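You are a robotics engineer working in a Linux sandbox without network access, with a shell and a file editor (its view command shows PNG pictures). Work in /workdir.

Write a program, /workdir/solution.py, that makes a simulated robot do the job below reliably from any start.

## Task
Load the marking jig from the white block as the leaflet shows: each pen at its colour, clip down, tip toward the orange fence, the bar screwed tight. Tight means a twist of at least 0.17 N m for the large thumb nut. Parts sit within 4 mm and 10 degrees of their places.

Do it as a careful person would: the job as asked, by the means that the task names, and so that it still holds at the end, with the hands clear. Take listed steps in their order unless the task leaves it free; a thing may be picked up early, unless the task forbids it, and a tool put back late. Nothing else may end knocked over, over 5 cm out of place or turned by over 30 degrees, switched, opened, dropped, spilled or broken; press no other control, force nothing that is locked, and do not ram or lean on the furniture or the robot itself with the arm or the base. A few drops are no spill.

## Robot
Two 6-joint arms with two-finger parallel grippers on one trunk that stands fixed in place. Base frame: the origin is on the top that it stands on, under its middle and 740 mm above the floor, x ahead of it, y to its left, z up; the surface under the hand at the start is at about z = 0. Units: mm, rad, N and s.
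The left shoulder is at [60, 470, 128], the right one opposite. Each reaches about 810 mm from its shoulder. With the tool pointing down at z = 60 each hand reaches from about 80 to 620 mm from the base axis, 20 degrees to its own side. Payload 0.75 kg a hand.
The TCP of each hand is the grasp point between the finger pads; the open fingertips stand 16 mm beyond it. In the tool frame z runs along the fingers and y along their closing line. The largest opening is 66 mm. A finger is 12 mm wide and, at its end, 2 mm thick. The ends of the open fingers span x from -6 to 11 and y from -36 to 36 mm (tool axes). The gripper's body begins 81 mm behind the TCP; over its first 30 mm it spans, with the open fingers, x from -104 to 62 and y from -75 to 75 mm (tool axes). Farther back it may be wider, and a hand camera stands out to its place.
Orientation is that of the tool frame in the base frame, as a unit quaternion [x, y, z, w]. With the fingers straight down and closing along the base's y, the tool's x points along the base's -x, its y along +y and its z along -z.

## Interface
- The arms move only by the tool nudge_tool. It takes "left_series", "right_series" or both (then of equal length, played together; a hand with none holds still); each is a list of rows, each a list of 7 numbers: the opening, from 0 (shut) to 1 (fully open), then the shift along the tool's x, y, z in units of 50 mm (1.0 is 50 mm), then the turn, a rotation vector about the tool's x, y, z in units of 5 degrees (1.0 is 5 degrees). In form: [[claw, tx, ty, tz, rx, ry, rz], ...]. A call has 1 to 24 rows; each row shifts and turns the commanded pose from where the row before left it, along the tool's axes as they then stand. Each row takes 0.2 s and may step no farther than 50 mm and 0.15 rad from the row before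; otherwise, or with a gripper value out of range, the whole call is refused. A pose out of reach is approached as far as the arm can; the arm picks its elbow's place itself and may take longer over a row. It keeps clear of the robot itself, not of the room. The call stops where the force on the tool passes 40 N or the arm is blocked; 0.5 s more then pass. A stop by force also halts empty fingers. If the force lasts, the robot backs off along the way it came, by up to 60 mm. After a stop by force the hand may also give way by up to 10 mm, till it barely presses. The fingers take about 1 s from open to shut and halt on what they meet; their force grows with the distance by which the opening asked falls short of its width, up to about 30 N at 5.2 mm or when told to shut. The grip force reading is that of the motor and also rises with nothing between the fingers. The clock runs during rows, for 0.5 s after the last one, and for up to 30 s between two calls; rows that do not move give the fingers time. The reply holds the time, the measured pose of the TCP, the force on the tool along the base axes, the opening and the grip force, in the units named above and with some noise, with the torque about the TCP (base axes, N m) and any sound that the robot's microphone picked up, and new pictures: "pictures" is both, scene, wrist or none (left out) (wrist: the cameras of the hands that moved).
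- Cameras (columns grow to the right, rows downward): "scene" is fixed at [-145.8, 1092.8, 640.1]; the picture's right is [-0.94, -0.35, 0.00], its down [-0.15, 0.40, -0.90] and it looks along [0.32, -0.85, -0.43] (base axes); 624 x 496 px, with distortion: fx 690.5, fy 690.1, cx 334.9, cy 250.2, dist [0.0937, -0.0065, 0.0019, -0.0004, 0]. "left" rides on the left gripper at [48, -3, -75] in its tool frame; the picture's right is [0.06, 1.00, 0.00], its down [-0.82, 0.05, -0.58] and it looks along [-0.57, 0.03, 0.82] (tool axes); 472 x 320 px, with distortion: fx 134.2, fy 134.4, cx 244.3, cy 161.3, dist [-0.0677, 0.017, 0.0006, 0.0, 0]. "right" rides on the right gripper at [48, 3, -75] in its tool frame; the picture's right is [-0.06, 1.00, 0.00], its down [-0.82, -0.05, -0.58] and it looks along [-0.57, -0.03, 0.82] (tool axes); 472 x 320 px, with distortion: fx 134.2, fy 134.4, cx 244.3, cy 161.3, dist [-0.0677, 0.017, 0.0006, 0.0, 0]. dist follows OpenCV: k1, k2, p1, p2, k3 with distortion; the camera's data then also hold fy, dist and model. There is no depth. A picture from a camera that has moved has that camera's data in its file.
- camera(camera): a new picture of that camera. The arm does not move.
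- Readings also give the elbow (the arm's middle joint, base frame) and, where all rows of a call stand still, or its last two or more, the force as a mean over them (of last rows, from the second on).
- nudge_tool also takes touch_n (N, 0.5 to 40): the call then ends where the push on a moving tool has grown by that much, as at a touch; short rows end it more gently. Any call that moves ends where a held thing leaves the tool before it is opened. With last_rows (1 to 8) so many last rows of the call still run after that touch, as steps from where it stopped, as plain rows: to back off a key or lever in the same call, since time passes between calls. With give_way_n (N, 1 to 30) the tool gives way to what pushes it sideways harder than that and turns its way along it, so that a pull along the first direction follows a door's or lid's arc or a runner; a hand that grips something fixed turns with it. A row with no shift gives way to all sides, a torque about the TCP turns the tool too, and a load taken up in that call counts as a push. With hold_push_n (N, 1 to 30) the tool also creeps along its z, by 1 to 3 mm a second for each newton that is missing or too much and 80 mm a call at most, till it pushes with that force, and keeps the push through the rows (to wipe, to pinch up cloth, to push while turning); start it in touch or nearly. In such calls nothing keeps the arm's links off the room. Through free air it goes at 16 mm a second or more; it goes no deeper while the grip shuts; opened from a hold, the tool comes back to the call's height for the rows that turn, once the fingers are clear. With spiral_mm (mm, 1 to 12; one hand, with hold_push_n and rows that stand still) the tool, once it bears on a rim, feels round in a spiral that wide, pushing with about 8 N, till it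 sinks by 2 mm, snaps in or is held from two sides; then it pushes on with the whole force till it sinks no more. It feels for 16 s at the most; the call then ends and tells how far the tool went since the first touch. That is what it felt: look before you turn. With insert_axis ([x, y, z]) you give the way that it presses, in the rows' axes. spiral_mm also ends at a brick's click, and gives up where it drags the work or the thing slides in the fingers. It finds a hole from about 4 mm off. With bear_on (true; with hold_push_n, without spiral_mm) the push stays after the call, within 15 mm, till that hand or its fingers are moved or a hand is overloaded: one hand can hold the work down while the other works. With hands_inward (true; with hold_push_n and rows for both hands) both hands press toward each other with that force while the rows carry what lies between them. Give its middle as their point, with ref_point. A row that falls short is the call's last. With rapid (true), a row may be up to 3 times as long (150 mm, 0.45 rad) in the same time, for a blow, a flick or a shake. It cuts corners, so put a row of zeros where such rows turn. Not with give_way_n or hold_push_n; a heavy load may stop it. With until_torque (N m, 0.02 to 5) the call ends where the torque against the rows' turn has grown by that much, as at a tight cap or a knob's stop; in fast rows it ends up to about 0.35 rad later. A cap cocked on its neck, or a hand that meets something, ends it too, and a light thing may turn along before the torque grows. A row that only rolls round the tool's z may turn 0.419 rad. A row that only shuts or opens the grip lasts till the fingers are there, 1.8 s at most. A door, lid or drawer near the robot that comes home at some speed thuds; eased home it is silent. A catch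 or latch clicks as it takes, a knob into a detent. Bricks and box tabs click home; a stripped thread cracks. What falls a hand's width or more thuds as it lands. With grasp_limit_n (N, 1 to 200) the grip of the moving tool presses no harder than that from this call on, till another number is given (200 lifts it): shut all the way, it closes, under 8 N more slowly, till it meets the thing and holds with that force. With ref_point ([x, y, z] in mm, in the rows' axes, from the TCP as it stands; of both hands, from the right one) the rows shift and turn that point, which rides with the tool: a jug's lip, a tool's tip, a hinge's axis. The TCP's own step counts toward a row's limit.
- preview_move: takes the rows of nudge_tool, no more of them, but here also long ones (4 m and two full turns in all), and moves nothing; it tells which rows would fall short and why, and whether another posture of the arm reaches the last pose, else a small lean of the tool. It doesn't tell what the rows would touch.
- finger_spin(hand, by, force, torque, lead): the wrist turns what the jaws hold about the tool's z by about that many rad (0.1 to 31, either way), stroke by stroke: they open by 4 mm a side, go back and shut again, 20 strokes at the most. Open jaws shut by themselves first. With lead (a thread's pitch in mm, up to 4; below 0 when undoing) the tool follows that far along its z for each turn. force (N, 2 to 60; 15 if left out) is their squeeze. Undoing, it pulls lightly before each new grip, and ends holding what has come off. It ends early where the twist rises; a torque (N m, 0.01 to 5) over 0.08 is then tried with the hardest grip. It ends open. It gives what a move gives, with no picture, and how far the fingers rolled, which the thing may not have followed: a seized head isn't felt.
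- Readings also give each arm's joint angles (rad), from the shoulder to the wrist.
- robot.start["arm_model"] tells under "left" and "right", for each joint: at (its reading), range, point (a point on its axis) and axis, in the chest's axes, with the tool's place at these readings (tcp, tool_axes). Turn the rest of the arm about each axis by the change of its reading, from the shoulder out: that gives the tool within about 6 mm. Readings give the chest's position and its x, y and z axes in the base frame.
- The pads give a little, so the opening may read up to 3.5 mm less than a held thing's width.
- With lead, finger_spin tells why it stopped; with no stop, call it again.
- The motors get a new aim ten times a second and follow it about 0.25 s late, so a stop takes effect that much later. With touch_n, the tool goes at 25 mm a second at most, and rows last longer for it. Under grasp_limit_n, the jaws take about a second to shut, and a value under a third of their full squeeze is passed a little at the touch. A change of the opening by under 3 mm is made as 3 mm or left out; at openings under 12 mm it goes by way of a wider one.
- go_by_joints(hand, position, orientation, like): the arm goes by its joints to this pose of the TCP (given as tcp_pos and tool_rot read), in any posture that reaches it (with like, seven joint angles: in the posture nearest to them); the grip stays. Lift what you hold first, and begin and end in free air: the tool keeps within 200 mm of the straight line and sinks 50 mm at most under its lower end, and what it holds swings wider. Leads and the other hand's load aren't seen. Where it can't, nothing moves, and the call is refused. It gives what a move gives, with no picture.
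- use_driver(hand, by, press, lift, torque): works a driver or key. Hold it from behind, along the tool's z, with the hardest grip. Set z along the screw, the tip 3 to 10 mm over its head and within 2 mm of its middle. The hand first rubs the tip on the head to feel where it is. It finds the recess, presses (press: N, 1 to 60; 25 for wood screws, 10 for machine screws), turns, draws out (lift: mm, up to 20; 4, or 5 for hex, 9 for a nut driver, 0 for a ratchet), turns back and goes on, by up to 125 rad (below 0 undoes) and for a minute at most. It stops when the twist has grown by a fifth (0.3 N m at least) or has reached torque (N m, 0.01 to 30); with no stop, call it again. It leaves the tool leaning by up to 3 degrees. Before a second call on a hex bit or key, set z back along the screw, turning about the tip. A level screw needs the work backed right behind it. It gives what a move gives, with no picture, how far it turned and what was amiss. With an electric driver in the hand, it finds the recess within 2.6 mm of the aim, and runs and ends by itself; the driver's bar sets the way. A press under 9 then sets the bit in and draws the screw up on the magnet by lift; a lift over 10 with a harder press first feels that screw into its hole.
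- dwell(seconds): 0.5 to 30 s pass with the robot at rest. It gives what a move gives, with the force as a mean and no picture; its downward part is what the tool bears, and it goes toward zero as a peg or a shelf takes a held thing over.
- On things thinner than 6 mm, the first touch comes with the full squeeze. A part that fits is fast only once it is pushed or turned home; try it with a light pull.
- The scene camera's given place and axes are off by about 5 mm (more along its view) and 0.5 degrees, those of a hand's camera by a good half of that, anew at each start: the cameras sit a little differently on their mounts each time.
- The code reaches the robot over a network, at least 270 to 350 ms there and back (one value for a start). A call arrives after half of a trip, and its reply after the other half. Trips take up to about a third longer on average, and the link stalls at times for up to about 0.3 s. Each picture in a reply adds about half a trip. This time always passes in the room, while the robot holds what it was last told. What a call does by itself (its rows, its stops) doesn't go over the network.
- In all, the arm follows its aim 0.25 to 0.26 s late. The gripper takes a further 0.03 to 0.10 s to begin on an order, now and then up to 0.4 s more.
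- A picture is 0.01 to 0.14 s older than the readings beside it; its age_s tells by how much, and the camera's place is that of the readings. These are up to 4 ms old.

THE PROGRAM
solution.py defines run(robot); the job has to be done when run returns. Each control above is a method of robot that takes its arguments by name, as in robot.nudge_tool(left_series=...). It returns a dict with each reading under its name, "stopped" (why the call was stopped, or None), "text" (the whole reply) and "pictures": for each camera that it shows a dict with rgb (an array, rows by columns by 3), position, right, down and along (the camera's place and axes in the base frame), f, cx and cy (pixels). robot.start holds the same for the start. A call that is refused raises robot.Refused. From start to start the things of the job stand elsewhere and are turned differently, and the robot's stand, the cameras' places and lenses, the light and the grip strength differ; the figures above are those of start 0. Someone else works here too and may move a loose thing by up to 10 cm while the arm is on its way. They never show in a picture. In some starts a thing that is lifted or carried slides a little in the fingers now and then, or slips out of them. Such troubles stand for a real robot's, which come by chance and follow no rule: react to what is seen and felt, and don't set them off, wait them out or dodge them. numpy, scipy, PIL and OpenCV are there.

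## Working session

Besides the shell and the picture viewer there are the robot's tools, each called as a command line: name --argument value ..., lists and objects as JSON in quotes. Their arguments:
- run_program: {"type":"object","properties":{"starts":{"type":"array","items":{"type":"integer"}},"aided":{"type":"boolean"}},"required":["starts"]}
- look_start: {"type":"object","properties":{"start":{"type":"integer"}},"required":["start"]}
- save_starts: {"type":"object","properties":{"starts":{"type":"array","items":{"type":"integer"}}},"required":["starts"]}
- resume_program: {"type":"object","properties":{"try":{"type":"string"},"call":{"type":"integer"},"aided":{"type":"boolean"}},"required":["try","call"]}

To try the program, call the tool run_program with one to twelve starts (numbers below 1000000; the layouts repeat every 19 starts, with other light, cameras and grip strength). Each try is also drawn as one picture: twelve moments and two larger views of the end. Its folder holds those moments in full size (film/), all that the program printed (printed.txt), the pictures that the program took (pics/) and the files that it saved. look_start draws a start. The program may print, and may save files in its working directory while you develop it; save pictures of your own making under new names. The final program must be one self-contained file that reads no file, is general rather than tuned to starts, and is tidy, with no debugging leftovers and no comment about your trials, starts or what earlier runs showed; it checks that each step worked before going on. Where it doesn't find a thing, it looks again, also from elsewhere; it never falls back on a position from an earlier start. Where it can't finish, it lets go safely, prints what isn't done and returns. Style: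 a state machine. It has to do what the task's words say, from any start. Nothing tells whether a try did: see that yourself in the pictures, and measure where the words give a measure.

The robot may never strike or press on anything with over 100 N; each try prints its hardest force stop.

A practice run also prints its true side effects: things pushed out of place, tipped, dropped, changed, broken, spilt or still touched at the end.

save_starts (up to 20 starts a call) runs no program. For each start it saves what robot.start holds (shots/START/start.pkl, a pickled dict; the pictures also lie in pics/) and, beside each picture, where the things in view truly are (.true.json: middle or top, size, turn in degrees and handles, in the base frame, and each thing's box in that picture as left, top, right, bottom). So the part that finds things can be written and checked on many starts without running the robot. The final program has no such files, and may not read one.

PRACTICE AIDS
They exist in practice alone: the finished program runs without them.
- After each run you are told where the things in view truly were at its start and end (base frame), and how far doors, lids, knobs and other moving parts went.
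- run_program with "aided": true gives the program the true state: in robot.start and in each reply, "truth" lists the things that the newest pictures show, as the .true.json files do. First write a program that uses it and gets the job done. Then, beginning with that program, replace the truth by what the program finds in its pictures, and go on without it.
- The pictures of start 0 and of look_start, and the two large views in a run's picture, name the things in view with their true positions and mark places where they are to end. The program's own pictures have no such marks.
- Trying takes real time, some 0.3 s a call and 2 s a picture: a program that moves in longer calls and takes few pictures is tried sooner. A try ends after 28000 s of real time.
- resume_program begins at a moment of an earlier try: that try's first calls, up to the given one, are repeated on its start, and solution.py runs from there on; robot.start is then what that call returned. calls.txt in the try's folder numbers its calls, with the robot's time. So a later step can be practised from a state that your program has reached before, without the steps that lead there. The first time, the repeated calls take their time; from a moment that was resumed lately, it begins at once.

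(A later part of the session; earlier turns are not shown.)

```bash
cd /workdir && cat src/f_job.py
```

```text
# ----------------------------------------------------------------------------- the job

FIRST_VIEWS = {"left": (340, 150, 310), "right": (330, -260, 300)}
PARKING = {"left": Pose((260, 330, 300), DOWN), "right": Pose((250, -350, 300), DOWN)}
TABLE_VIEWS = [("right", 400, -170), ("right", 130, -180), ("left", 130, 100), ("left", 400, 60)]
PEN_VIEWS = [("left", 300, 60), ("left", 300, 240), ("right", 300, -130)] + TABLE_VIEWS
PEN_WIDTH, BAR_WIDTH, NUT_WIDTH = 10.5, 19.5, 23.3      # as the opening reads in a full grip
SNUG_TWIST, TIGHT_TWISTS = 0.12, (0.27, 0.22)           # the second is for fingers that slip at the first
PATIENCE = 10                                           # setbacks in a row before the job is given up


class Job:
    """The state machine: each state is a method that does one step and returns the next state."""

    def __init__(self, robot):
        self.robot, self.station = robot, Station()
        self.arms = {side: Arm(robot, side, self.station) for side in ("right", "left")}
        self.left = self.arms["left"]
        self.arm, self.thing = None, None       # who works on what
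        self.plan = None                        # what the states of one step hand on to each other
        self.pens_checked = False
        self.tight = set()
        self.setbacks, self.best = 0, 0

    def run(self):
        state = self.wake_up
        while state:
            trace_state(self, state)
            try:
                state = state()
            except Trouble as trouble:
                print(f"{state.__name__}: {trouble}")
                self.setbacks += 1
                state = self.recover if self.setbacks < PATIENCE else self.give_up

    # ---- helpers

    def other(self, arm):
        return self.arms["left" if arm.side == "right" else "right"]

    def park(self, arm):
        if np.linalg.norm(arm.pose().p - PARKING[arm.side].p) > 30:
            arm.swing(PARKING[arm.side])

    def use(self, arm):
        """Gives the station to this arm."""
        self.park(self.other(arm))
        self.arm = arm
        return arm

    def lose(self, thing, reason):
        self.station.things.remove(thing)
        raise Trouble(reason)

    def open_slots(self):
        slots = [slot for slot in range(len(SLOT_Y)) if not self.station.at("slot", slot)]
        return sorted(slots, key=lambda slot: (COLOURS.index(self.station.strip[slot]), -slot))

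    def bar_in_the_way(self):
        points = [bar.pose.outer(y * Y) for bar in self.station.all("bar") for y in range(-160, 161, 20)]
        return any(WALL_X < x < FENCE_X - 10 and abs(y) < 130 for x, y, _ in points)

    def close_look(self, place, distance):
        """A picture of this place from the nearer arm that can take it."""
        for side in ("left", "right") if place[1] > -20 else ("right", "left"):
            for further in (0, 40, 80):
                self.arms[side].opening = FULL_OPENING
                if camera := self.use(self.arms[side]).overlook(place, distance + further):
                    return camera
        raise Trouble(f"no view of {place.round()}")

    def nut_places(self, camera):
        """Where the picture shows nuts, apart from those on the studs."""
        camera = copy.copy(camera)
        for nut in self.station.all("nut"):
            for prism in nut.prisms() if nut.seat else []:
                camera.hide_prism(prism)
        return rough_nuts(camera)

    def read_clip(self, hole):
        """Middle of the top of the pen in this hole and the heading of its clip; None if there is no pen."""
        arm, signs, tops, eye = self.left, np.zeros(360), [], HOLES[hole]
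        arm.opening = 24
        for front in np.array([180, 135, 225, 95]) * DEG:
            if arm.ease(over(eye, 171, front, arm.mount.p)) < 0.02:
                continue
            for move in (arm.swing, arm.slide, arm.slide):
                move(over(eye, 171, front, arm.mount.p))
                camera = arm.look()
                roundness, top = pen_top(camera, hole)
                eye = leaning(hole, top, camera.pose.p[2]) * (1, 1, 0) if roundness > 0.5 else HOLES[hole]
                if np.linalg.norm((camera.pose.p - eye)[:2]) < 4.5:
                    break
            if roundness < 0.5 and hole_is_empty(camera, hole):
                return None
            tops.append((roundness, top))
            signs += clip_signs(camera, leaning(hole, top, PEN_CLIP_Z)) * np.interp(roundness, (0.4, 0.75), (0.1, 1))
            rival = np.roll(signs, 180 - signs.argmax())[np.abs(np.arange(360) - 180) > 35].max()
            print("   top", hole, signs.argmax(), signs.max().round(2), rival.round(2), top - HOLES[hole], round(roundness, 2))
            if signs.max() > max(0.1, 3 * rival):
                break
        return max(tops, key=lambda top: top[0])[1] * (1, 1, 0), signs.argmax() * DEG

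    # ---- states: what comes next

    def decide(self):
        station = self.station
        progress = len(self.tight) + sum(bool(thing.seat) and thing.seat[0] != "hole" for thing in station.things)
        if progress > self.best:
            self.setbacks, self.best = 0, progress
        if not all(arm.oriented for arm in self.arms.values()):
            return self.find_station
        if not station.strip:
            return self.read_strip
        if any(pen.colour is None for pen in station.all("pen")):
            return self.read_block
        if not station.all("bar"):
            return self.survey
        if not station.at("studs", 0):
            if self.pens_checked or self.bar_in_the_way():
                return self.lift_bar
            return self.choose_pen if self.open_slots() else self.check_pens
        for side in self.arms:
            if side not in self.tight:
                self.plan = side
                return self.screw_nut if station.at("stud", side) else self.lift_nut
        return self.finish

    def recover(self):
        """Gets the hands free after a setback."""
        reply = self.left.call("dwell", seconds=1.5)
        for arm in self.arms.values():
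            arm.note(reply)
            if arm.load and arm.width < 5:
                print(f"the {arm.load.kind} has slipped out of the {arm.side} hand")
                self.pens_checked = False
                if arm.load.kind == "nut" and np.linalg.norm((arm.pose().p - STUDS[arm.side])[:2]) < 10:
                    arm.leave(36, started_nut(arm.side), ("stud", arm.side))
                arm.load = None
            if arm.load:
                self.arm, self.thing = arm, arm.load
                return dict(pen=self.put_pen_aside if self.setbacks % 3 == 0 else self.return_pen,
                            bar=self.put_bar_aside, nut=self.hand_nut_over)[arm.load.kind]
        for arm in sorted(self.arms.values(), key=lambda arm: arm.pose().p[2]):
            if arm.oriented:
                arm.open(min(arm.width + 12, FULL_OPENING) if arm.opening == 0 else arm.opening)
                try:
                    self.park(arm)
                except Trouble:
                    arm.slide(arm.pose() @ Pose(-25 * Z), pace=6)
                    raise
        return self.decide

    def finish(self):
        for arm in self.arms.values():
            self.park(arm)
        print("The jig is loaded.")

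    def give_up(self):
        """Lets go where things stay put, clears the hands and tells what is left."""
        for arm in self.arms.values():
            with contextlib.suppress(Trouble):
                if arm.load:
                    self.set_down(arm)
            with contextlib.suppress(Trouble):
                arm.open(min(arm.width + 12, FULL_OPENING))
                self.park(arm)
        left = [f"slot {slot + 1}" for slot in range(len(SLOT_Y)) if not self.station.at("slot", slot)]
        left += [] if self.station.at("studs", 0) else ["the bar"]
        left += [f"the {side} nut" for side in self.arms if side not in self.tight]
        print("Not done:", ", ".join(left) or "clearing the hands")

    def set_down(self, arm):
        """Lowers the load, as it is held, onto whatever lies below it."""
        corners = arm.pose().outer(np.vstack([lattice(prism.corners, 8) for prism in arm.carried()]))
        drop = (corners[:, 2] - Solids(self.station.prisms()).heights(corners)).min()
        arm.slide(arm.pose().moved(-Z * drop), pace=6)
        arm.leave(arm.width + 10, arm.pose() @ arm.held)
        arm.slide(arm.pose().moved(Z * 40))

    # ---- states: getting to know the station

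    def wake_up(self):
        for arm in self.arms.values():
            arm.fit_mount(Camera(self.robot.start["pictures"][arm.side]))
            arm.wake()
        self.station.things = [Thing("pen", standing(hole, 0), seat=("hole", hole)) for hole in range(len(HOLES))]
        return self.decide

    def find_station(self):
        shift = 20 * self.setbacks * heading(2.4 * self.setbacks)
        lost = [arm for arm in self.arms.values() if not arm.oriented]
        for arm in lost:
            arm.travel([arm.reach(Pose(FIRST_VIEWS[arm.side] + shift, DOWN))])
        for arm in lost:
            arm.look()
        if not all(arm.oriented for arm in lost):
            raise Trouble("the jig is not in view")
        return self.decide

    def read_strip(self):
        """Reads the strip's colours until two views agree."""
        arm, readings = self.use(self.left), []
        for place in ((270, 40, 200), (280, 10, 210), (260, 60, 220), (290, 30, 240)):
            arm.swing(Pose(place, DOWN))
            camera, solids = arm.look(), Solids(self.station.prisms())
            colours = [strip_colour(camera, solids, slot) for slot in range(len(SLOT_Y))]
            if arm.located and None not in colours and colours in readings:
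                self.station.strip = colours
                return self.decide
            readings.append(colours)
        raise Trouble("the colour strip is not clear")

    def read_block(self):
        """Reads the pens' colours from the side, from further places until they match the strip."""
        arm, pens = self.use(self.left), [pen for pen in self.station.all("pen") if pen.colour is None]
        votes = {pen: [] for pen in pens}
        for x in (345, 324, 366, 303):
            arm.swing(Pose.from_axes((x, 255, 95), Z, (0, -1, -0.9)) @ Pose(-arm.mount.p - 160 * Z))
            camera, solids = arm.look(), Solids(self.station.prisms())
            for pen in pens:
                votes[pen] += filter(None, [barrel_colour(camera, solids, pen.seat[1])])
            colours = {pen: Counter(seen).most_common(1)[0][0] for pen, seen in votes.items() if seen}
            if Counter(colours.get(pen, pen.colour) for pen in self.station.all("pen")) == Counter(self.station.strip):
                break
        for pen in pens:
            pen.colour = colours.get(pen, "grey")
        print("   colours", self.station.strip, votes.values())
        return self.decide

    def survey(self):
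        """Looks over the table for the easel and for all things whose place is not known."""
        station, views, known = self.station, [], len(self.station.things)
        shift = 40 * min(self.setbacks, 1) * heading(2.4 * self.setbacks)
        for side, x, y in TABLE_VIEWS:
            self.arms[side].opening = FULL_OPENING
            camera = self.use(self.arms[side]).overlook(shift + (x, y, 0), 340)
            if camera is None:
                continue
            views.append(camera)
            for place in self.nut_places(camera):
                if all(np.linalg.norm((nut.pose.p - place)[:2]) > 28 for nut in station.all("nut")):
                    station.things.append(Thing("nut", upright(place * (1, 1, 0))))
        if views and not station.all("bar"):
            score, pose, camera = max(((*rough_bar(camera, station.prisms(), 20), camera) for camera in views), key=lambda bar: bar[0])
            if score > 0.3:
                station.things.append(Thing("bar", locate_bar(camera, pose, station.prisms()) or pose))
        easels = [easel for bar in station.all("bar") for camera in views
                  if camera.pose.p[0] > 260 and (easel := locate_easel(camera, bar.prisms()[:1]))]
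        if easels:
            station.easel = min(easels, key=lambda pose: pose.p[0]).moved(-8 * X)
        print("   survey", [(t.kind, t.pose.p.round()) for t in station.things if not t.seat], station.easel.p)
        if len(station.things) == known:
            raise Trouble("nothing new was found on the table")
        return self.decide

    # ---- states: the pens

    def choose_pen(self):
        """Takes the pens in the leaflet's order. A stray or missing pen comes first, unless that has failed again and again."""
        station, slots, pens = self.station, self.open_slots(), self.station.all("pen")
        strays = [pen for pen in pens if not pen.seat]
        taken = [pen.pose.outer(z * Z) for pen in strays for z in range(-70, 71, 10)]
        stock = [station.at("hole", hole) for hole in reversed(range(len(HOLES))) if station.at("hole", hole)]
        ready = [(slot, pen) for slot in slots for pen in stock if pen.colour == station.strip[slot]
                 and not any(WALL_X < x < FENCE_X and abs(y - SLOT_Y[slot]) < 16 for x, y, _ in taken)]
        if not ready or self.setbacks < 4:
            if strays:
                self.thing = max(strays, key=lambda pen: pen.pose.p[2])
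                return self.lift_stray
            if len(pens) < len(SLOT_Y) or not ready or ready[0][0] != slots[0]:
                return self.search_pens
        slot, self.thing = ready[0]
        self.plan = (slot, *plan_pen(self.use(self.left), self.thing, slot))
        return self.turn_pen

    def turn_pen(self):
        """Turns the pen in its hole until its clip points away from where the hand will come from."""
        arm, pen, (_, _, goal) = self.left, self.thing, self.plan
        axis = HOLES[pen.seat[1]]
        for _ in range(5):
            seen = self.read_clip(pen.seat[1])
            if seen is None:
                self.lose(pen, f"there is no pen in hole {pen.seat[1]}")
            top, clip = seen
            if abs(wrap(goal - clip)) < 7 * DEG:
                return self.lift_pen
            step = np.clip(wrap(goal - clip), -125 * DEG, 125 * DEG)
            front = max((clip, clip + np.pi), key=lambda angle: min(0.3, arm.ease(
                *[over(axis, 137, angle + share * step) for share in np.linspace(0, 1, 12)])) - 0.01 * np.cos(angle))
            arm.swing(over(top, 171, front))
            arm.slide(over(top, 137, front), pace=8)
            arm.settle(over(top, 137, front), (2, 2, 3), (3, 3, 3))
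            arm.shut(PEN_WIDTH, force=12)
            arm.slide(over(axis, 137, front + step))
            arm.open(24)
            arm.slide(over(axis, 171, front + step))
        raise Trouble("the pen's clip does not come round")

    def lift_pen(self):
        arm, pen, (_, grip, clip) = self.left, self.thing, self.plan
< truncated lines 304-431 >
...       break
        else:
            raise Trouble(f"the place of the {pen.colour} pen is not clear")
        grasp = level(pose) @ rod_grip(*style)
        arm.slide(grasp.moved(Z * 14), pace=8)
        arm.settle(grasp.moved(Z * 14), (1.5, 1.5, 3))
        arm.slide(grasp, pace=4)
        arm.shut(PEN_WIDTH + 1.5)
        held = grasp.inverse() @ pose
        arm.take(pen, Pose(held.p * (1, 0, 1), held.R))
        arm.slide(grasp.moved(Z * 40), pace=8)
        return self.return_pen

    def return_pen(self):
        """Stands the held pen in a free hole, where its clip can be seen and turned."""
        arm = self.arm
        self.check_hold(arm, sure=False)
        plan = plan_return(arm)
        if plan is None:
            return self.put_pen_aside
        stand, hole = plan

        def place(rise):
            return stand.moved(Z * rise) @ arm.held.inverse()

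        arm.swing(place(55))
        self.check_hold(arm, sure=False)
        arm.slide(place(47), pace=4)
        arm.settle(place(47), (1.2, 1.2, 3))
        arm.slide(place(27), pace=4)
        arm.wriggle(place(15))
        arm.open(16)
        arm.leave(PEN_OPENING, standing(hole, 0), ("hole", hole))
        arm.slide(arm.pose() @ Pose(-35 * Z))
        return self.decide

    def put_pen_aside(self):
        """Lays the held pen on the free table, to take it anew."""
        arm = self.arm
        pose = plan_aside(arm, self.left)
        arm.swing(pose.moved(Z * 30))
        arm.slide(pose, pace=5)
        arm.leave(PEN_OPENING, pose @ arm.held)
        arm.slide(pose.moved(Z * 40))
        self.setbacks += 1
        return self.decide

    # ---- states: the bar

    def find_bar(self, bar):
        """Pose of the bar by close looks at its middle and at one end; None if it is not there."""
        others, camera = self.station.prisms(but=bar), self.close_look(bar.pose.p, 240)
        score, rough = rough_bar(camera, others, bar.pose.p[2])
        guesses = [rough] * (score > 0.3) + [bar.pose]
        pose = next(filter(None, (locate_bar(camera, guess, others) for guess in guesses)), guesses[0])
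        ends = [pose.outer(way * 130 * Y) for way in (1, -1)]
        for end in sorted(ends, key=lambda end: -end[1] * np.sign(self.arm.pose().p[1] - pose.p[1])):
            with contextlib.suppress(Trouble):
                camera = self.close_look(end, 170)
                pose = locate_bar(camera, pose, others, 0.5) or at_rest(pose, Solids(others), 316, BAR_HALF)
                if (shift := bar_shift(camera, pose, 50)) is not None:
                    print("   bar shift", shift)
                    pose = pose @ Pose(shift * Y)
                    return locate_bar(camera, pose, others, 0.5) or pose
        return None

    def lift_bar(self):
        station, bar = self.station, self.station.all("bar")[0]
        pose = self.find_bar(bar)
        if (pose and not self.open_slots() and np.linalg.norm(pose.minus(bar_seat(pose)) * (1, 1, 0, 0, 0, 150)) < 4
                and bar_on_studs(self.arm.look(), bar_seat(pose), station.prisms(but=bar))):
            bar.pose, bar.seat = bar_seat(pose), ("studs", 0)
            return self.decide
        for _ in range(3):
            if pose is None:
                self.lose(bar, "the bar is not where it was seen")
            bar.pose = pose
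            plan = plan_bar(self.arms.values(), bar)
            if plan is None:
                self.lose(bar, "no grip for the bar")
            arm, style, opening = plan
            print("   bar plan", arm.side, style, opening)
            self.use(arm).opening = opening
            arm.swing((bar.pose @ rod_grip(*style)).moved(Z * 35))
            pose = locate_bar(arm.look(), bar.pose, station.prisms(but=bar), 0.5)
            if pose and np.linalg.norm(pose.minus(bar.pose) * (1, 1, 1, 50, 50, 50)) < 2.5:
                break
        else:
            raise Trouble("the bar's place is not clear")
        grasp = pose @ rod_grip(*style)
        arm.slide(grasp, pace=6)
        arm.settle(grasp)
        arm.shut(BAR_WIDTH)
        self.thing, self.plan = bar, bar_seat(pose)
        arm.take(bar, rod_grip(*style[:3], 0).inverse())
        if abs(style[1]) > BAR_BALANCE:
            return self.drag_bar
        arm.slide(arm.pose().moved(Z * 70), pace=8)
        return self.lay_bar if self.pens_checked else self.put_bar_aside

    def drag_bar(self):
        """Pulls the bar by an end away from what keeps the fingers from its middle."""
        arm = self.arm
        try:
            arm.slide(arm.pose().moved(plan_drag(arm)), pace=3)
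        finally:
            arm.leave(30, arm.pose() @ arm.held)
            arm.slide(arm.pose().moved(Z * 40))
        raise Trouble("the bar had to be dragged clear")

    def watch_bar(self, holder, watcher):
        """Finds how the bar lies in the fingers: the holding hand sees its middle, the other hand one end."""
        camera, others, fits = holder.look(), self.station.prisms(), []
        for pitch in (0, -3, 3, -6, 6, -9, 9):
            start = holder.pose() @ holder.held @ rotation(X, pitch * DEG)
            pose, match = locate_thing(camera, BAR, start, others, own_spread(start, (0.6, 0.3, 0.8), (0.9, 0.5, 0.6)), 12)
            fits.append((match.good - 0.05 * (pitch != 0) - 0.005 * abs(pitch), pose, match))
        good, pose, match = max(fits, key=lambda fit: fit[0])
        print("   watch", pose.minus(holder.pose() @ holder.held) / [1, 1, 1, DEG, DEG, DEG], round(good, 2), "at", pose.p)
        camera = watcher.look()
        shift = bar_shift(camera, pose, 30)
        if good < 0.33 or shift is None:
            raise Trouble("the bar does not lie in the fingers as it should")
        prior = 4 * match.cov + own_spread(pose, (0.1, 1.2, 0.2), (0.2, 0.1, 0.02))
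        before = pose
        pose, match = locate_thing(camera, BAR, pose @ Pose(shift * Y), others, prior, 8)
        print("   watch", shift, pose.minus(before) / [1, 1, 1, DEG, DEG, DEG], round(match.good, 2), "at", pose.p)
        holder.held = holder.pose().inverse() @ pose

    def lay_bar(self):
        arm, seat = self.arm, self.plan
        watcher = self.other(arm)

        def place(rise):
            return seat.moved(Z * rise) @ arm.held.inverse()

        arm.swing(place(45))
        arm.look()
        arm.slide(place(32), pace=4)
        watcher.opening = FULL_OPENING
        watcher.swing(Pose(STUDS[watcher.side] + (45, 0, 135), DOWN))
        for _ in range(4):
            self.watch_bar(arm, watcher)
            arm.slide(place(29), pace=3)
            arm.settle(place(29), (0.6, 0.6, 1.5), (0.6, 1.2, 0.2))
            arm.slide(place(24), pace=2)
            arm.wriggle(place(12))
            arm.slide(place(1), pace=3)
            height = arm.pose().outer(arm.held.p)[2] - seat.p[2]
            print("   bar height", height.round(1), arm.reply[arm.side + "_ft_force"])
            if height < 5:
                break
            arm.slide(arm.pose().moved(Z * 42), pace=5)
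        else:
            raise Trouble("the bar does not go onto the studs")
        arm.leave(30, seat, ("studs", 0))
        arm.slide(arm.pose().moved(Z * 50))
        if any(bar_on_studs(looker.look(), seat, self.station.prisms(but=self.thing)) for looker in (arm, watcher)):
            return self.decide
        self.thing.seat = None
        raise Trouble("the bar does not lie on the studs")

    def put_bar_aside(self):
        """Lays the held bar on its rest, to take it anew."""
        arm = self.use(self.arm)
        rest = Pose((460, 0, 22.5), bar_seat(arm.pose() @ arm.held).R)
        arm.slide(arm.pose().moved(Z * 25), pace=6)
        arm.swing((rest @ arm.held.inverse()).moved(Z * 30))
        arm.slide(rest @ arm.held.inverse(), pace=5)
        arm.leave(32, rest)
        arm.slide(arm.pose().moved(Z * 40))
        return self.decide

    # ---- states: the nuts

    def lift_nut(self):
        """Takes a nut: straight, by the stud's own arm, if it can; else in any way, to hand it over."""
        station, own = self.station, self.arms[self.plan]
        nuts = [nut for nut in station.all("nut") if not nut.seat]
        if not nuts:
            return self.survey
        nut = min(nuts, key=lambda nut: own.chain.sign * nut.pose.p[1])
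        for _ in range(3):
            camera = self.close_look(nut.pose.p, 170)
            places = [place for place in self.nut_places(camera) if np.linalg.norm((place - nut.pose.p)[:2]) < 30]
            place = min(places, key=lambda place: np.linalg.norm(place - nut.pose.p), default=nut.pose.p)
            if np.linalg.norm((place - nut.pose.p)[:2]) < 12:
                break
            nut.pose = Pose(place, nut.pose.R)
        pose = nut_from_above(camera, place, Solids(station.prisms(but=nut)))
        if pose is None:
            self.lose(nut, "the nut is not where it was seen")
        if nut.pose.R[2, 2] < -0.9 and pose.R[2, 2] > 0.9:
            pose = Pose(pose.p, nut.pose.R)
        nut.pose = pose
        arm, grasp, opening, straight = plan_nut(own, self.other(own), nut)
        self.use(arm).opening = opening
        print("   nut plan", pose.p, pose.R[:, 2], arm.side, straight, grasp.R[:, 2], grasp.R[:, 0], arm.opening)
        arm.swing(grasp @ Pose(-40 * Z))
        grasp = grasp.moved(self.follow_nut(arm.look(), nut))
        arm.slide(grasp.moved(Z * 7), pace=6)
        arm.settle(grasp.moved(Z * 7), (1, 1, 3))
        arm.slide(grasp, pace=3)
        arm.settle(grasp, (1.5, 1.5, 2), tries=3)
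        arm.shut(NUT_WIDTH)
        camera, held = arm.look(), grasp.inverse() @ nut.pose
        if straight:
            self.follow_nut(camera, nut)
            if nut_is_flipped(camera, nut.pose.p + NUT_HALF * Z):
                nut.pose = nut.pose @ rotation(X, np.pi)
                raise Trouble("the nut stands on its head")
        self.thing = nut
        arm.take(nut, Pose(arm.pose().inner(nut.pose.p) * (1, straight, 1), held.R))
        arm.slide(arm.pose().moved(Z * 45), pace=10)
        return self.set_nut if straight else self.hand_nut_over

    def follow_nut(self, camera, nut):
        """Corrects the place of a nut by its hole, if that faces up; returns the correction."""
        if abs(nut.pose.R[2, 2]) < 0.9:
            return np.zeros(3)
        hole = nut_hole(camera, nut.pose.p + NUT_HALF * Z)
        if hole is None:
            self.lose(nut, "the nut is no longer there")
        shift = hole - NUT_HALF * Z - nut.pose.p
        print("   nut shift", shift)
        nut.pose = nut.pose.moved(shift)
        return shift

    def hand_nut_over(self):
        """Sets the held nut down on the table, as upright as it can, where the stud's own arm can take it."""
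        arm = self.use(self.arm)
        arm.slide(arm.pose().moved(Z * 12), pace=6)
        pose, after = plan_handover(arm, self.arms[self.plan])
        print("   handover", after.p, after.R[:, 2], pose.R[:, 2])
        arm.swing(pose.moved(Z * 30))
        arm.look()
        arm.slide(pose, pace=5)
        arm.leave(38, after)
        arm.slide(pose.moved(Z * 45))
        return self.decide

    def watch_nut(self, arm):
        """Makes sure that the nut has not slid in the fingers."""
        camera = arm.look()
        top = arm.pose().outer(arm.held.p - NUT_HALF * Z)
        hole = nut_hole(camera, top)
        print("   hole in hand", None if hole is None else hole - top)
        if hole is None or np.linalg.norm(hole - top) > 1.2:
            raise Trouble("the nut has slid in the fingers")

    def set_nut(self):
        """Sets the nut on its stud, where it sinks by the length of the thread's lead-in."""
        arm = self.arm
        seat = started_nut(arm.side).p

        def place(rise):
            return Pose(seat + Z * rise - DOWN @ arm.held.p, DOWN)

        arm.swing(place(30))
        self.watch_nut(arm)
        for attempt in range(6):
            aside = 0.8 * min(attempt // 2, 1) * heading(2.4 * attempt)
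            arm.slide(place(11).moved(aside), pace=4)
            self.watch_nut(arm)
            arm.settle(place(9).moved(aside), (0.5, 0.5, 1.5), tries=8)
            arm.slide(place(0).moved(aside), pace=3)
            miss = arm.pose().outer(arm.held.p) - seat
            print("   nut on", miss)
            if miss[2] < 2.5:
                self.watch_nut(arm)
                arm.roll(arm.chain.sign * (2.7 * arm.chain.sign - arm.q[5]), 0.3)
                arm.leave(36, started_nut(arm.side), ("stud", arm.side))
                return self.screw_nut
        raise Trouble("the nut does not go onto the stud")

    def gauge_nut(self, arm, nut):
        """Measures how high the nut stands on its stud."""
        for _ in range(3):
            height = nut_on_stud(arm.look(), STUDS[arm.side])
            print("   height", height, nut.pose.p[2])
            if height and height < NUT_STARTED_Z + 3:
                nut.pose = Pose(STUDS[arm.side] + Z * max(height, NUT_HOME_Z))
                return
            arm.roll(-0.8 * np.sign(arm.q[5]) * arm.chain.sign, 0.4)
        self.lose(nut, f"the nut is not on the {arm.side} stud")

    def screw_nut(self):
        """Runs the nut down stroke by stroke, slowly near the end, and tightens it."""
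        arm = self.use(self.arms[self.plan])
        nut, sign = self.station.at("stud", arm.side), arm.chain.sign
        arm.opening = 36
        if np.linalg.norm(arm.pose().p - nut.pose.p) > 20:
            arm.swing(Pose(nut.pose.p + 40 * Z, DOWN))
            self.gauge_nut(arm, nut)
            arm.slide(Pose(nut.pose.p + SCREW_DEPTH * Z, DOWN), pace=6)
        snug, slipped = False, False
        for stroke in range(16):
            arm.roll((-1.0 if snug else -2.8) - sign * arm.q[5], 0.4)
            if stroke % 4 == 0 or snug:
                self.gauge_nut(arm, nut)
            arm.settle(Pose.from_axes(nut.pose.p + SCREW_DEPTH * Z, arm.pose().R[:, 0], -Z))
            arm.steady()
            arm.shut(NUT_WIDTH)
            start = arm.q[5]
            if snug:
                free = arm.roll(1.2, 0.04, until_torque=TIGHT_TWISTS[slipped])
                slipped = slipped or free
            else:
                free = arm.roll(2.8 - sign * start, 0.4 if nut.pose.p[2] > NUT_HOME_Z + 1.2 else 0.12, until_torque=SNUG_TWIST)
            turns = sign * (arm.q[5] - start) / (2 * np.pi)
            nut.pose = Pose(nut.pose.p - Z * min(turns, nut.pose.p[2] - NUT_HOME_Z))
            print("   stroke", stroke, snug, free, round(turns, 3), nut.pose.p[2].round(2), arm.pose().p - STUDS[arm.side], arm.width, arm.reply[arm.side + "_torque"])
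            arm.open(36)
            if snug and not free:
                break
            snug = not free
        else:
            raise Trouble("the nut does not get tight")
        if nut.pose.p[2] > NUT_HOME_Z + 2:
            raise Trouble("the nut jams above the bar")
        self.tight.add(arm.side)
        arm.slide(arm.pose().moved(Z * 50))
        return self.decide


def run(robot):
    Job(robot).run()
```

```bash
cd /workdir && sed -n 300,435p src/f_job.py
```

```text
        raise Trouble("the pen's clip does not come round")

    def lift_pen(self):
        arm, pen, (_, grip, clip) = self.left, self.thing, self.plan
        stand = standing(pen.seat[1], clip)
        grasp = stand @ grip.inverse()
        arm.opening = PEN_OPENING
        arm.swing(grasp @ Pose(-35 * Z))
        colour = barrel_colour(arm.look(), Solids(self.station.prisms()), pen.seat[1])
        if colour not in (None, pen.colour):
            pen.colour = colour
            raise Trouble(f"the pen in hole {pen.seat[1]} is {colour}")
        arm.slide(grasp, pace=8)
        arm.settle(grasp, (1.2, 1.2, 2))
        arm.shut(PEN_WIDTH)
        arm.look()
        arm.take(pen, grip.moved((arm.pose().inner(stand.p) - grip.p) * (1, 0, 1)))
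        arm.slide(arm.pose().moved(Z * 55), pace=10)
        return self.lay_pen

    def check_hold(self, arm, sure=True):
        """Looks at the held pen; tells whether it has slid, and then takes note of how it lies."""
        camera = arm.look()
        pose, match = locate_held_pen(camera, arm.pose() @ arm.held, arm.load.colour, arm.pose().R[:, 2], sure)
        step = (arm.pose().inverse() @ pose).minus(arm.held) * (1, 0, 1, 0, 1, 0)
        print("   hold", step[:3], round(step[4] / DEG, 1), round(match.good, 2))
        if match.good < 0.45:
            raise Trouble("the pen does not lie in the fingers as it should")
        slid = np.linalg.norm(step[:3]) > 1.5 or abs(step[4]) > 3 * DEG
        if slid:
            arm.held = arm.held.nudged(step)
        return slid

    def lay_pen(self):
        arm, slot = self.left, self.plan[0]

        def place(rise):
            return lying(slot).moved(Z * rise) @ arm.held.inverse()

        arm.swing(place(32))
        self.check_hold(arm)
        for _ in range(3):
            arm.slide(place(14), pace=5)
            arm.settle(place(14), (0.8, 1.3, 3))
            if not self.check_hold(arm):
                break
        if not roomy(arm.obstacles(), 18, place(0), -2.5):
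            raise Trouble("the pen has slid too far to be laid down")
        arm.settle(place(14), (0.9, 1.5, 3))
        arm.slide(place(0), pace=4)
        arm.leave(18, lying(slot), ("slot", slot))
        arm.slide(place(40))
        self.check_seat(self.thing)
        return self.decide

    def check_seat(self, pen):
        """Makes sure from right above that the pen lies deep in its slot."""
        arm, slot = self.left, pen.seat[1]
        for rise in (15, -8, 0):
            pose, seated = pen_in_slot(arm.look(), slot, pen.colour)
            if seated:
                return
            arm.slide(arm.pose().moved(Z * rise))
        if pose is None:
            self.lose(pen, f"the pen is not in slot {slot + 1}")
        pen.pose, pen.seat = pose, None
        raise Trouble(f"the pen does not lie right in slot {slot + 1}")

    def check_pens(self):
        """Looks over the row once more, before the bar covers it."""
        arm, doubted = self.use(self.left), self.station.all("pen")
        arm.opening = 18
        for middle in (2, 7):
            arm.swing(slot_view(arm, middle))
            camera = arm.look()
            doubted = [pen for pen in doubted
                       if abs(pen.seat[1] - middle) > 2 or not pen_in_slot(camera, pen.seat[1], pen.colour)[1]]
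        for pen in doubted:
            arm.swing(slot_view(arm, pen.seat[1]))
            self.check_seat(pen)
        self.pens_checked = True
        return self.decide

    def search_pens(self):
        """Looks for a missing pen: in the free holes, then wherever it may lie."""
        station, pens = self.station, self.station.all("pen")
        if len(pens) == len(SLOT_Y):
            for pen in pens:
                pen.colour = None if pen.seat[0] == "hole" else pen.colour
            raise Trouble("the pens' colours do not match the strip")
        missing = list(Counter(station.strip) - Counter(pen.colour for pen in pens))
        self.use(self.left)
        for hole in station.free_holes():
            if self.read_clip(hole):
                station.things.append(Thing("pen", standing(hole, 0), missing[0], ("hole", hole)))
                return self.decide
        shift, tried = 30 * (self.setbacks > 1) * heading(2.4 * self.setbacks), []
        for side, x, y in PEN_VIEWS:
            self.arms[side].opening = FULL_OPENING
            camera = self.use(self.arms[side]).overlook(shift + (x, y, 0), 290)
            for stripe in rough_pens(camera, station.prisms(), camera.pose.p, 220) if camera else []:
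                if all(np.linalg.norm(stripe.p - place) > 20 for place in tried):
                    tried.append(stripe.p)
                    if pen := self.inspect(stripe.p, missing):
                        station.things.append(pen)
                        return self.decide
        raise Trouble("a pen is missing")

    def inspect(self, place, colours):
        """A pen of one of these colours that a close look shows about this place, if there is one."""
        with contextlib.suppress(Trouble):
            camera, prisms = self.close_look(place, 180), self.station.prisms()
            for stripe, colour in itertools.product(rough_pens(camera, prisms, place, 100), colours):
                pose = find_pen(camera, stripe, colour, Solids(prisms))
                known = pose and any(np.linalg.norm((pen.pose.p - pose.p)[:2]) < 6 and pen.pose.p[2] > pose.p[2] - 6
                                     for pen in self.station.all("pen"))
                if pose and not known and lying_colour(camera, pose) == colour:
                    return Thing("pen", pose, colour)

    def lift_stray(self):
        pen = self.thing
        for _ in range(3):
            arm, style, opening = plan_stray(self.arms.values(), pen)
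            print("   stray plan", arm.side, np.array(style), opening)
            self.use(arm).opening = opening
            arm.swing((level(pen.pose) @ rod_grip(*style)).moved(Z * 40))
            pose = find_pen(arm.look(), level(pen.pose), pen.colour, Solids(self.station.prisms(but=pen)))
            if pose is None:
                self.lose(pen, f"the {pen.colour} pen is not where it was seen")
            step, pen.pose = level(pose).minus(level(pen.pose)), pose
            if np.linalg.norm(step * (1, 1, 1, 50, 50, 50)) < 5:
                break
        else:
            raise Trouble(f"the place of the {pen.colour} pen is not clear")
        grasp = level(pose) @ rod_grip(*style)
        arm.slide(grasp.moved(Z * 14), pace=8)
```

```bash
cd /workdir && cat src/b_station.py src/e_grips.py
```

```text
# ----------------------------------------------------------------------------- the station

COLOURS = ("blue", "red", "green", "grey", "black")     # in the order in which the leaflet loads them
PLATE_TOP = 11.8
SLOT_Y = 117.0 - 26.0 * np.arange(10)
STRIP_X = 220.2
WALL_X, FENCE_X = 239.1, 384.3
STUDS = {"left": np.array([347.1, 147.0, 0]), "right": np.array([347.1, -147.0, 0])}
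STUD_SHOULDER, STUD_TOP = 34.0, 58.0
BLOCK_TOP = 47.6
HOLES = [np.array([261.0 + 42 * column, y, 0]) for y in (231.0, 279.0) for column in range(5)]
PEN_RADIUS, PEN_HALF = 5.9, 70.0
PEN_STANDING_Z, PEN_LYING_Z = 76.0, 27.4
PEN_SHOULDER_Z, PEN_CLIP_Z, PEN_PIVOT_Z = 134.0, 122.0, 28.0
BAR_SEAT = np.array([347.1, 0, 41.0])
BAR_HALF, BAR_HOLE, NUT_HALF = 5.8, 147.0, 7.5
NUT_STARTED_Z, NUT_HOME_Z = 60.5, 54.7
TAPE_Y = (-307.4, -292.0)


def fixtures():
    """The table with its tape, the jig, the block, the bar's rest and the nuts' tray."""
    parts = [box((-300, 900), (-900, 560), (-5, 0), "table", "none"),
             box((209.7, 396.7), (-159.5, 159.5), (0, PLATE_TOP), "plate"),
             box((233.3, WALL_X), (-130.5, 130.5), (PLATE_TOP, 29.2), "white"),
             box((FENCE_X, 392.2), (-130.5, 130.5), (PLATE_TOP, 34), "orange"),
             box((211, 229.5), (-130.3, 130.3), (PLATE_TOP, PLATE_TOP + 0.2), "white", "top"),
             box((235.1, 455.2), (209.8, 300.1), (0, BLOCK_TOP), "white"),
             box((40, 500), TAPE_Y, (0, 0.1), "yellow", "top"),
             box((245.3, 354.9), (-239.6, -200.1), (0, 7.7), "white"),
             box((438.1, 481.9), (-129.8, 129.8), (0, 5.5), "white")]
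    parts += [box((438.1, 481.9), (y - 5.8, y + 5.8), (5.5, 15.6), "white") for y in (110, -110)]
    parts += [post(x, -220, 2.2, (7.7, 20), "steel", "none", 6) for x in (270, 330)]
    tooth = np.array([(-11, PLATE_TOP), (-11, 22.1), (-4.1, 29.1), (4.1, 29.1), (11, 22.1), (11, PLATE_TOP)])
    half_tooth = np.vstack([tooth[:3], [(0.9, 29.1), (0.9, PLATE_TOP)]])
    outlines = [tooth + (y - 13, 0) for y in SLOT_Y[:-1]]
    outlines += [(half_tooth + (130, 0)) * (side, 1) for side in (1, -1)]
    for near, far in ((269.2, 283.2), (341.0, 353.1)):
        parts += [Prism([(near, y, z) for y, z in outline], X * (far - near), "white") for outline in outlines]
    for x, y, _ in STUDS.values():
        parts.append(post(x, y, 6.8, (PLATE_TOP, STUD_SHOULDER), "steel"))
        parts.append(post(x, y, 3, (STUD_SHOULDER, STUD_TOP), "steel", "none", 8))
        parts += [post(screw, np.sign(y) * 148, 4.9, (PLATE_TOP, 14), "black", sides=10) for screw in (225.2, 382.1)]
    return parts


def pen_shape(colour):
    """A pen about its middle, with z towards its tip and x towards its clip."""
    return [post(0, 0, PEN_RADIUS, (-55.7, 50.5), colour), post(0, 0, 2.7, (-PEN_HALF, -58.7), "chrome", sides=6),
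            post(0, 0, 5.6, (-58.7, -55.7), "chrome", "none", 8), post(0, 0, 5.4, (50.5, PEN_HALF), "chrome", sides=8, taper=0.25)]


# The bar about its middle, with y along it; the nut about its middle, with its collar towards -z.
BAR = [box((-9.8, 9.8), (-159.6, 159.6), (-5.6, 6), "bar")] + [post(0, y, 3.5, (6, 6.1), "hole", "top", 8) for y in (BAR_HOLE, -BAR_HOLE)]
NUT = [post(0, 0, 12.3, (-3.5, 7.5), "brass", sides=16), post(0, 0, 8.3, (-7.5, -3.5), "brass"),
       post(0, 0, 3, (-7.6, 7.6), "hole", sides=8)]
SHAPES = dict(bar=BAR, nut=NUT, pen=pen_shape("grey"), **{colour: pen_shape(colour) for colour in COLOURS})


def standing(hole, clip):
    """Pose of a pen that stands in this hole with its clip at this heading."""
    return Pose.from_axes(HOLES[hole] + Z * PEN_STANDING_Z, heading(clip), -Z)


def lying(slot):
    """Pose of a pen that lies in this slot as the leaflet shows."""
    return Pose.from_axes((FENCE_X - PEN_HALF - 2.3, SLOT_Y[slot], PEN_LYING_Z), -Z, X)


def upright(place):
    """Pose of a nut whose collar rests on this place."""
    return Pose(place + Z * NUT_HALF)


def started_nut(side):
    return Pose(STUDS[side] + Z * NUT_STARTED_Z)


def balanced(camera):
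    """The camera's colours with the cast taken out, so that the table comes out at 1."""
    bright = camera.rgb[camera.mask > 0]
    bright = bright[bright.sum(1) >= np.percentile(bright.sum(1), 55)]
    return np.median(bright, 0)


def tints(colours):
    """How strongly each balanced colour is orange, blue, red or green, from 0 to 1."""
    r, g, b = np.moveaxis(colours / (colours.max(-1, keepdims=True) + 0.08), -1, 0)
    return {name: np.clip(value, 0, 1) for name, value in dict(
        orange=np.minimum((g - b - 0.08) * 8, (r - g - 0.2) * 8), blue=(b - np.maximum(r, g) - 0.15) * 6,
        red=np.minimum((r - g - 0.3) * 6, (b - g + 0.16) * 12), green=(g - np.maximum(r, b) - 0.12) * 6).items()}


def rough_station(camera):
    """Pose of the station as this camera has it, by the fence, the dark plate and the coloured strip."""
    cell, middle = 4.0, np.array([305.0, 0, 20])
    steps = np.arange(-110, 111) * cell
    grid = np.stack(np.meshgrid(steps, steps, [0.0], indexing="ij"), -1)[:, :, 0]
    patch = np.s_[68:153, 68:153]
    x, y, _ = np.moveaxis(grid[patch] + middle, -1, 0)
    wanted = [(abs(x - 388) < 8) & (abs(y) < 130), (abs(x - STRIP_X) < 10) & (abs(y) < 130),
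              (abs(x - 312) < 24) & (abs(y) < 155) | (abs(x - 254) < 10) & (abs(y) < 155)]
    wanted = [(w / w.sum()).astype(np.float32) for w in wanted]
    white, best = balanced(camera), (-1.0, None)
    for yaw in np.arange(-32, 33, 4) * DEG:
        frame = Pose(middle, turn(Z * yaw))
        colours, visible = camera.read(camera.project(frame.outer(grid)))
        tint = tints(colours / white)
        shade = (colours / white).mean(-1)
        found = [2 * tint["orange"], 1.5 * (tint["blue"] + tint["red"] + tint["green"]),
                 0.5 * ((shade < 0.75) & (shade > 0.15))]
        score = sum(cv2.matchTemplate((f * visible).astype(np.float32), w, cv2.TM_CCORR) for f, w in zip(found, wanted))
        i, j = np.unravel_index(score.argmax(), score.shape)
        if score[i, j] > best[0]:
            best = score[i, j], frame @ Pose(np.array([i - 68, j - 68, 0]) * cell - middle)
    return best[1]


class Thing:
    """A pen, the bar or a nut. Its seat is ("hole", n), ("slot", n), ("stud", side), ("studs", 0) or None."""

    def __init__(self, kind, pose, colour=None, seat=None):
        self.kind, self.pose, self.colour, self.seat = kind, pose, colour, seat

    def prisms(self, pose=None):
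        return [prism.placed(pose or self.pose) for prism in SHAPES[self.colour or self.kind]]


class Station:
    """What is known of the things at the station."""

    def __init__(self):
        self.fixtures = fixtures()
        self.strip = []                     # colour that each slot asks for
        self.things = []                    # loose things whose place is known and that no hand holds
        self.easel = Pose((466, 0, 0))      # foot of the leaflet's easel; until it is seen, as near as it can be

    def all(self, kind):
        return [thing for thing in self.things if thing.kind == kind]

    def at(self, *seat):
        return next((thing for thing in self.things if thing.seat == seat), None)

    def free_holes(self):
        return [hole for hole in range(len(HOLES)) if not self.at("hole", hole)]

    def fixed(self):
        patches = [box((STRIP_X - 6.8, STRIP_X + 6.8), (y - 9.8, y + 9.8), (PLATE_TOP, PLATE_TOP + 0.3),
                       colour.replace("grey", "table"), "top") for y, colour in zip(SLOT_Y, self.strip)]
        return self.fixtures + patches

    def loose(self, but=None):
        return [prism for thing in self.things if thing is not but for prism in thing.prisms()]

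    def prisms(self, but=None):
        return self.fixed() + self.loose(but)

    def obstacles(self, but=None):
        """All that a hand must keep off, with the neighbouring station and both leaflets."""
        wedge = np.array([(0, 0, 0), (204, 0, 280), (330, 0, 0)])
        return self.prisms(but) + [Prism(wedge - Y * 330, Y * 660, "white").placed(self.easel),
                                   Prism(wedge + (485, -380, 0), Y * -500, "white"),
                                   box((222, 440), (-800, -355), (0, 35), "white"),
                                   box((240, 420), (-800, -377), (0, 110), "white")]

    def locate(self, camera, prior, reach):
        return locate_camera(camera, Solids(self.fixed(), self.loose()).edges, prior, reach)

    def find(self, camera):
        """Locates a camera that knows nothing of where the station stands."""
        camera = camera.at(rough_station(camera).inverse() @ camera.pose)
        orbit = np.eye(6)
        orbit[:3, 3:] = np.cross(np.eye(3), camera.pose.p - (305, 0, 20)).T
        fits = []
        for shift in (0, 20, -20, 40, -40):     # the teeth repeat, so a fit may be a slot off
            seen = camera.at(camera.pose.moved(Y * shift))
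            for prior in (spread(7, 3), spread(3, 1.5)):
                seen, match = self.locate(seen, orbit @ prior @ orbit.T, 24)
            fits.append((seen, match))
        return max(fits, key=lambda fit: fit[1].good * fit[1].count ** 0.25)


# ----------------------------------------------------------------------------- ways to hold things

DOWN = Pose.from_axes((0, 0, 0), -X, -Z).R
PAD = np.array([3.5, 0, 10])        # the point between the fingertips that holds the bar
PEN_OPENING = 26.0
BAR_BALANCE = 50.0                  # held farther than this from its middle, the bar cannot be lifted level
NUT_DEPTH, SCREW_DEPTH = 11.5, 13.0     # how far the TCP stays above a nut's middle, to lift it and to turn it


def rotation(axis, angle):
    return Pose((0, 0, 0), turn(axis * angle))


def over(place, z, front, point=1.5 * X):
    """Pose of the tool pointing down at this height, with its x at this heading and this point of it over the place."""
    return Pose.from_axes(place + Z * z, heading(front), -Z) @ Pose(-point * (1, 1, 0))


def pen_grip(roll):
    """Pose in the tool frame of a pen that is held from the side, with its clip away from the hand."""
    pen = Pose.from_axes(PAD, Z, np.array([np.cos(30 * DEG), 0, np.sin(30 * DEG)]))
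    return pen @ Pose(6 * Z) @ rotation(Z, roll)


def rod_grip(way, shift, slant, lean, rise=3.5):
    """Pose of the tool in the frame of a rod (y along it): shifted and slanted along the rod, and leaning across it."""
    axes = Pose.from_axes((0, 0, 0), way * Y, way * Y * np.sin(slant) - Z * np.cos(slant))
    return Pose((0, shift, rise)) @ rotation(Y, lean) @ axes @ Pose(-PAD)


def roomy(obstacles, opening, pose, room=0.3, berth=0):
    """Whether the hand has this much room at this pose, and its body a berth on top of that."""
    points = hand_points(opening)
    return (obstacles.clearance(pose.outer(points)) > room + np.interp(points[:, 2], (-70, 0), (berth, 0))).all()


def free_spots(obstacles, outline):
    """Places on the table between the robot and the jig where there is room for these points."""
    spots = [np.array([x, y, 0.0]) for x in (135, 160) for y in range(-200, 201, 20)]
    return [spot for spot in spots if obstacles.clearance(spot + outline + 8 * Z).min() > 6]


def slot_roll(arm, slot):
    """How far the hand has to lean about a pen to reach this slot with it."""
    for roll in np.array([0, 5, 10, 15, 20]) * DEG:
        place = lying(slot) @ pen_grip(roll).inverse()
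        if arm.ease(place, place.moved(Z * 50)) > 0.08:
            break
    return roll


def slot_view(arm, slot):
    """Pose of the tool from which its camera looks down on a pen in this slot."""
    return lying(slot).moved(Z * 40) @ pen_grip(slot_roll(arm, slot)).inverse()


def plan_pen(arm, pen, slot):
    """The grip that gets this pen from its hole into the slot, and the heading that its clip needs for it."""
    obstacles, hole, roll = arm.obstacles(but=pen), pen.seat[1], slot_roll(arm, slot)
    options = []
    for offset in np.array([0, -10, 10, -20, 20, -30]) * DEG:
        way = (90 if hole < 5 else 270) * DEG + offset
        grasp = standing(hole, way) @ pen_grip(0).inverse()
        poses = [grasp, grasp.moved(Z * 55), grasp @ Pose(-35 * Z)]
        if all(roomy(obstacles, PEN_OPENING, pose, 2) for pose in poses):
            options.append((min(arm.ease(*poses), 0.12), -abs(offset), way))
    if not options or max(options)[0] < 0.02:
        raise Trouble(f"no grip for the pen in hole {hole}")
    return pen_grip(roll), max(options)[2] - roll


def bar_seat(pose):
    """Pose on the studs of a bar that lies this way round."""
    return Pose(BAR_SEAT) @ rotation(Z, 0 if pose.R[1, 1] > 0 else np.pi)


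def plan_bar(arms, bar):
    """The arm, the grip and the opening that get the bar onto the studs, else that take it by an end; or None."""
    seat, options = bar_seat(bar.pose), []
    for arm in arms:
        obstacles, away = arm.obstacles(but=bar), arm.chain.sign * seat.R[1, 1]
        for shift, slant, lean, opening in itertools.product((0, -12, 12, -24, 24, -36, 36, -100, 100, -148, 148), (30, 20, 10, 40),
                                                             (0, -7, 7, -14, 14, -21, 21), (36, 30)):
            cost = abs(shift) / 8 + abs(slant - 30) / 10 + abs(lean) / 7 + (36 - opening) / 6
            options.append((cost, arm, obstacles, (away, shift, slant * DEG, lean * DEG), opening))
    for _, arm, obstacles, style, opening in sorted(options, key=lambda option: option[0]):
        grasp, place = bar.pose @ rod_grip(*style), seat @ rod_grip(*style[:3], 0)
        poses = [grasp, grasp.moved(Z * 70)] + [place, place.moved(Z * 50)] * (abs(style[1]) < BAR_BALANCE)
        if (arm.ease(*poses) > 0.08 and roomy(obstacles, opening, grasp)
                and roomy(obstacles, opening + 4, grasp.moved(Z * 8))):
            return arm, style, opening
    return None


def plan_drag(arm):
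    """The step across the bar that takes it, held by an end, to where it has most room."""
    obstacles, pose = arm.obstacles(), arm.pose()
    bar = pose @ arm.held
    line = bar.outer(np.arange(-160, 161, 10)[:, None] * Y + 8 * Z)
    steps = [unit(bar.R[:, 0] * (1, 1, 0)) * length + 2 * Z for length in (36, -36, 24, -24, 12, -12)]
    steps = [step for step in steps if arm.ease(pose.moved(step)) > 0.02 and roomy(obstacles, 30, pose.moved(step + Z * 6))]
    if not steps:
        raise Trouble("no room to drag the bar")
    return max(steps, key=lambda step: sum(np.minimum(obstacles.clearance(line + share * step), 12).mean() for share in (0.4, 0.7, 1)))


def plan_nut(own, other, nut):
    """The arm, pose and opening that take the nut, and whether that grip is straight enough to screw it on."""
    axis, options = nut.pose.R[:, 2], []
    fronts = [heading(a) for a in np.arange(0, 360, 15) * DEG] if abs(axis[2]) > 0.7 else [axis, -axis]
    styles = [(own, True, 0, NUT_DEPTH)] if axis[2] > 0.9 else []
    styles += itertools.product((own, other), [False], range(-45, 46, 15), (NUT_DEPTH, 14))
    for (arm, straight, tilt, depth), front in itertools.product(styles, fronts):
        axes = Pose.from_axes(nut.pose.p, front, -Z) @ rotation(Y, tilt * DEG)
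        pose = axes @ Pose((0 if straight else -3, 0, -depth))
        ease = arm.ease(pose, pose @ Pose(-40 * Z))
        cost = np.arccos(np.clip(-axis @ axes.R[:, 2], -1, 1)) / (15 * DEG) + depth / 3 + 0.2 * front[0] - 10 * straight
        if ease > 0.06:
            options += [(cost - 2 * min(ease, 0.4) - opening / 10, arm, pose, opening, straight) for opening in (44, 36, 32)]
    obstacles = {arm: arm.obstacles(but=nut) for arm in (own, other)}
    for _, arm, pose, opening, straight in sorted(options, key=lambda option: option[0]):
        if roomy(obstacles[arm], opening, pose) and roomy(obstacles[arm], opening + 5, pose.moved(Z * 3)):
            return arm, pose, opening, straight
    raise Trouble(f"no grip for the nut at {nut.pose.p.round()}")


def plan_handover(giver, taker):
    """Where the giver sets its nut down so that the taker can take it: the tool's pose, and the nut's afterwards."""
    obstacles, corners = giver.obstacles(), np.vstack([prism.corners for prism in giver.carried()])
    spots = free_spots(obstacles, 34 * np.array([X, -X, Y, -Y, 0 * X]))
    options, here = [], giver.pose().p
    for spot, angle, tilt in itertools.product(spots, np.arange(0, 360, 30) * DEG, range(-50, 51, 10)):
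        axes = Pose.from_axes(spot, heading(angle), -Z) @ rotation(Y, tilt * DEG)
        lean = np.arccos(np.clip((axes @ giver.held).R[2, 2], -1, 1)) / DEG
        cost = min(lean, 60 + abs(lean - 90))
        if lean < 22 or abs(lean - 90) < 22:
            pose = axes @ Pose(-giver.held.p)
            pose = pose.moved(Z * (0.5 - pose.outer(corners)[:, 2].min()))
            options.append((cost + 0.1 * abs(tilt) + 0.02 * np.linalg.norm(spot - here), spot, pose, lean < 22))
    reach = {tuple(spot): taker.ease(Pose(spot + 19 * Z, DOWN), Pose(spot + 60 * Z, DOWN)) for spot in spots}
    options = [(cost - 40 * min(giver.ease(pose), reach[tuple(spot)], 0.4), spot, pose, stands)
               for cost, spot, pose, stands in options]
    for _, spot, pose, stands in sorted(options, key=lambda option: option[0]):
        if min(giver.ease(pose, pose.moved(Z * 40)), reach[tuple(spot)]) > 0.06 and roomy(obstacles, 40, pose, 0):
            return pose, upright(spot) if stands else Pose(spot + 12.5 * Z, (pose @ giver.held).R)
    raise Trouble("no place to set the nut down")


def plan_stray(arms, pen):
    """The arm, grip and opening that take a pen wherever it lies; best of all, so that it can be stood in the block."""
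    options = []
    for arm, way, shift, slant, lean in itertools.product(arms, (1, -1), (0, 12, -16, 28, -34, 44), (30, 5, -25, 45),
                                                          (0, -15, 15, -30, 30, -45, 45)):
        handy = arm.side == "left" and way > 0 and slant >= 30 and abs(shift) < 20
        options.append((abs(shift) / 12 + abs(slant - 20) / 15 + abs(lean) / 12 - 8 * handy, arm, (way, shift, slant * DEG, lean * DEG)))
    obstacles = {arm: arm.obstacles(but=pen) for arm in arms}
    for _, arm, style in sorted(options, key=lambda option: option[0]):
        grasp = level(pen.pose) @ rod_grip(*style)
        if arm.ease(grasp, grasp.moved(Z * 40)) < 0.05:
            continue
        for rise, opening in itertools.product((0.5, 2.5, 4.5), (PEN_OPENING, 20)):
            if all(roomy(obstacles[arm], opening, grasp.moved(Z * (rise - 3.5 + above)), 0, 8) for above in (0, 6, 20, 40)):
                return arm, (*style, rise), opening
    raise Trouble(f"no grip for the {pen.colour} pen at {pen.pose.p.round()}")


def plan_aside(giver, taker):
    """Where on the table the giver lays its pen so that the taker can take it handily: the tool's pose there."""
    obstacles, options = giver.obstacles(), []
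    held = Pose.from_axes(giver.held.p, Z, giver.held.R[:, 2])
    for angle in np.arange(0, 360, 30) * DEG:
        outline = [heading(angle) * along + heading(angle + np.pi / 2) * across for along in range(-80, 81, 20) for across in (-25, 0, 25)]
        for spot in free_spots(obstacles, np.array(outline)):
            pen = Pose.from_axes(spot + Z * (PEN_RADIUS + 3), -Z, heading(angle))
            pose, grasp = pen @ held.inverse(), level(pen) @ rod_grip(1, 0, 30 * DEG, 0, 0)
            ease = giver.ease(pose, pose.moved(Z * 40))
            if ease > 0.05:
                options.append((min(ease, 0.2) + np.clip(taker.ease(grasp, grasp.moved(Z * 40)), -0.3, 0.4), pose, grasp))
    for _, pose, grasp in sorted(options, key=lambda option: -option[0]):
        if roomy(obstacles, PEN_OPENING, pose, -2, 12) and roomy(obstacles, PEN_OPENING, grasp, -2, 12):
            return pose
    raise Trouble("no place to lay the pen down")


def plan_return(arm):
    """The pose in which the held pen can be stood in a free hole, and that hole; None if there is none."""
    obstacles, held = arm.obstacles(), Pose.from_axes(arm.held.p, Z, arm.held.R[:, 2])
    for hole in reversed(arm.station.free_holes()):
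        for way in (270 if hole >= 5 else 70) * DEG + np.array([0, -10, 10, -20, 20]) * DEG:
            pose = (standing(hole, way) @ held.inverse()).moved(Z * 15)
            poses = [pose, pose.moved(Z * 40), pose @ Pose(-35 * Z)]
            if arm.ease(*poses) > 0.02 and all(roomy(obstacles, PEN_OPENING, pose, 2, 4) for pose in poses):
                return Pose(HOLES[hole] + Z * PEN_STANDING_Z, (pose @ arm.held).R), hole
    return None
```

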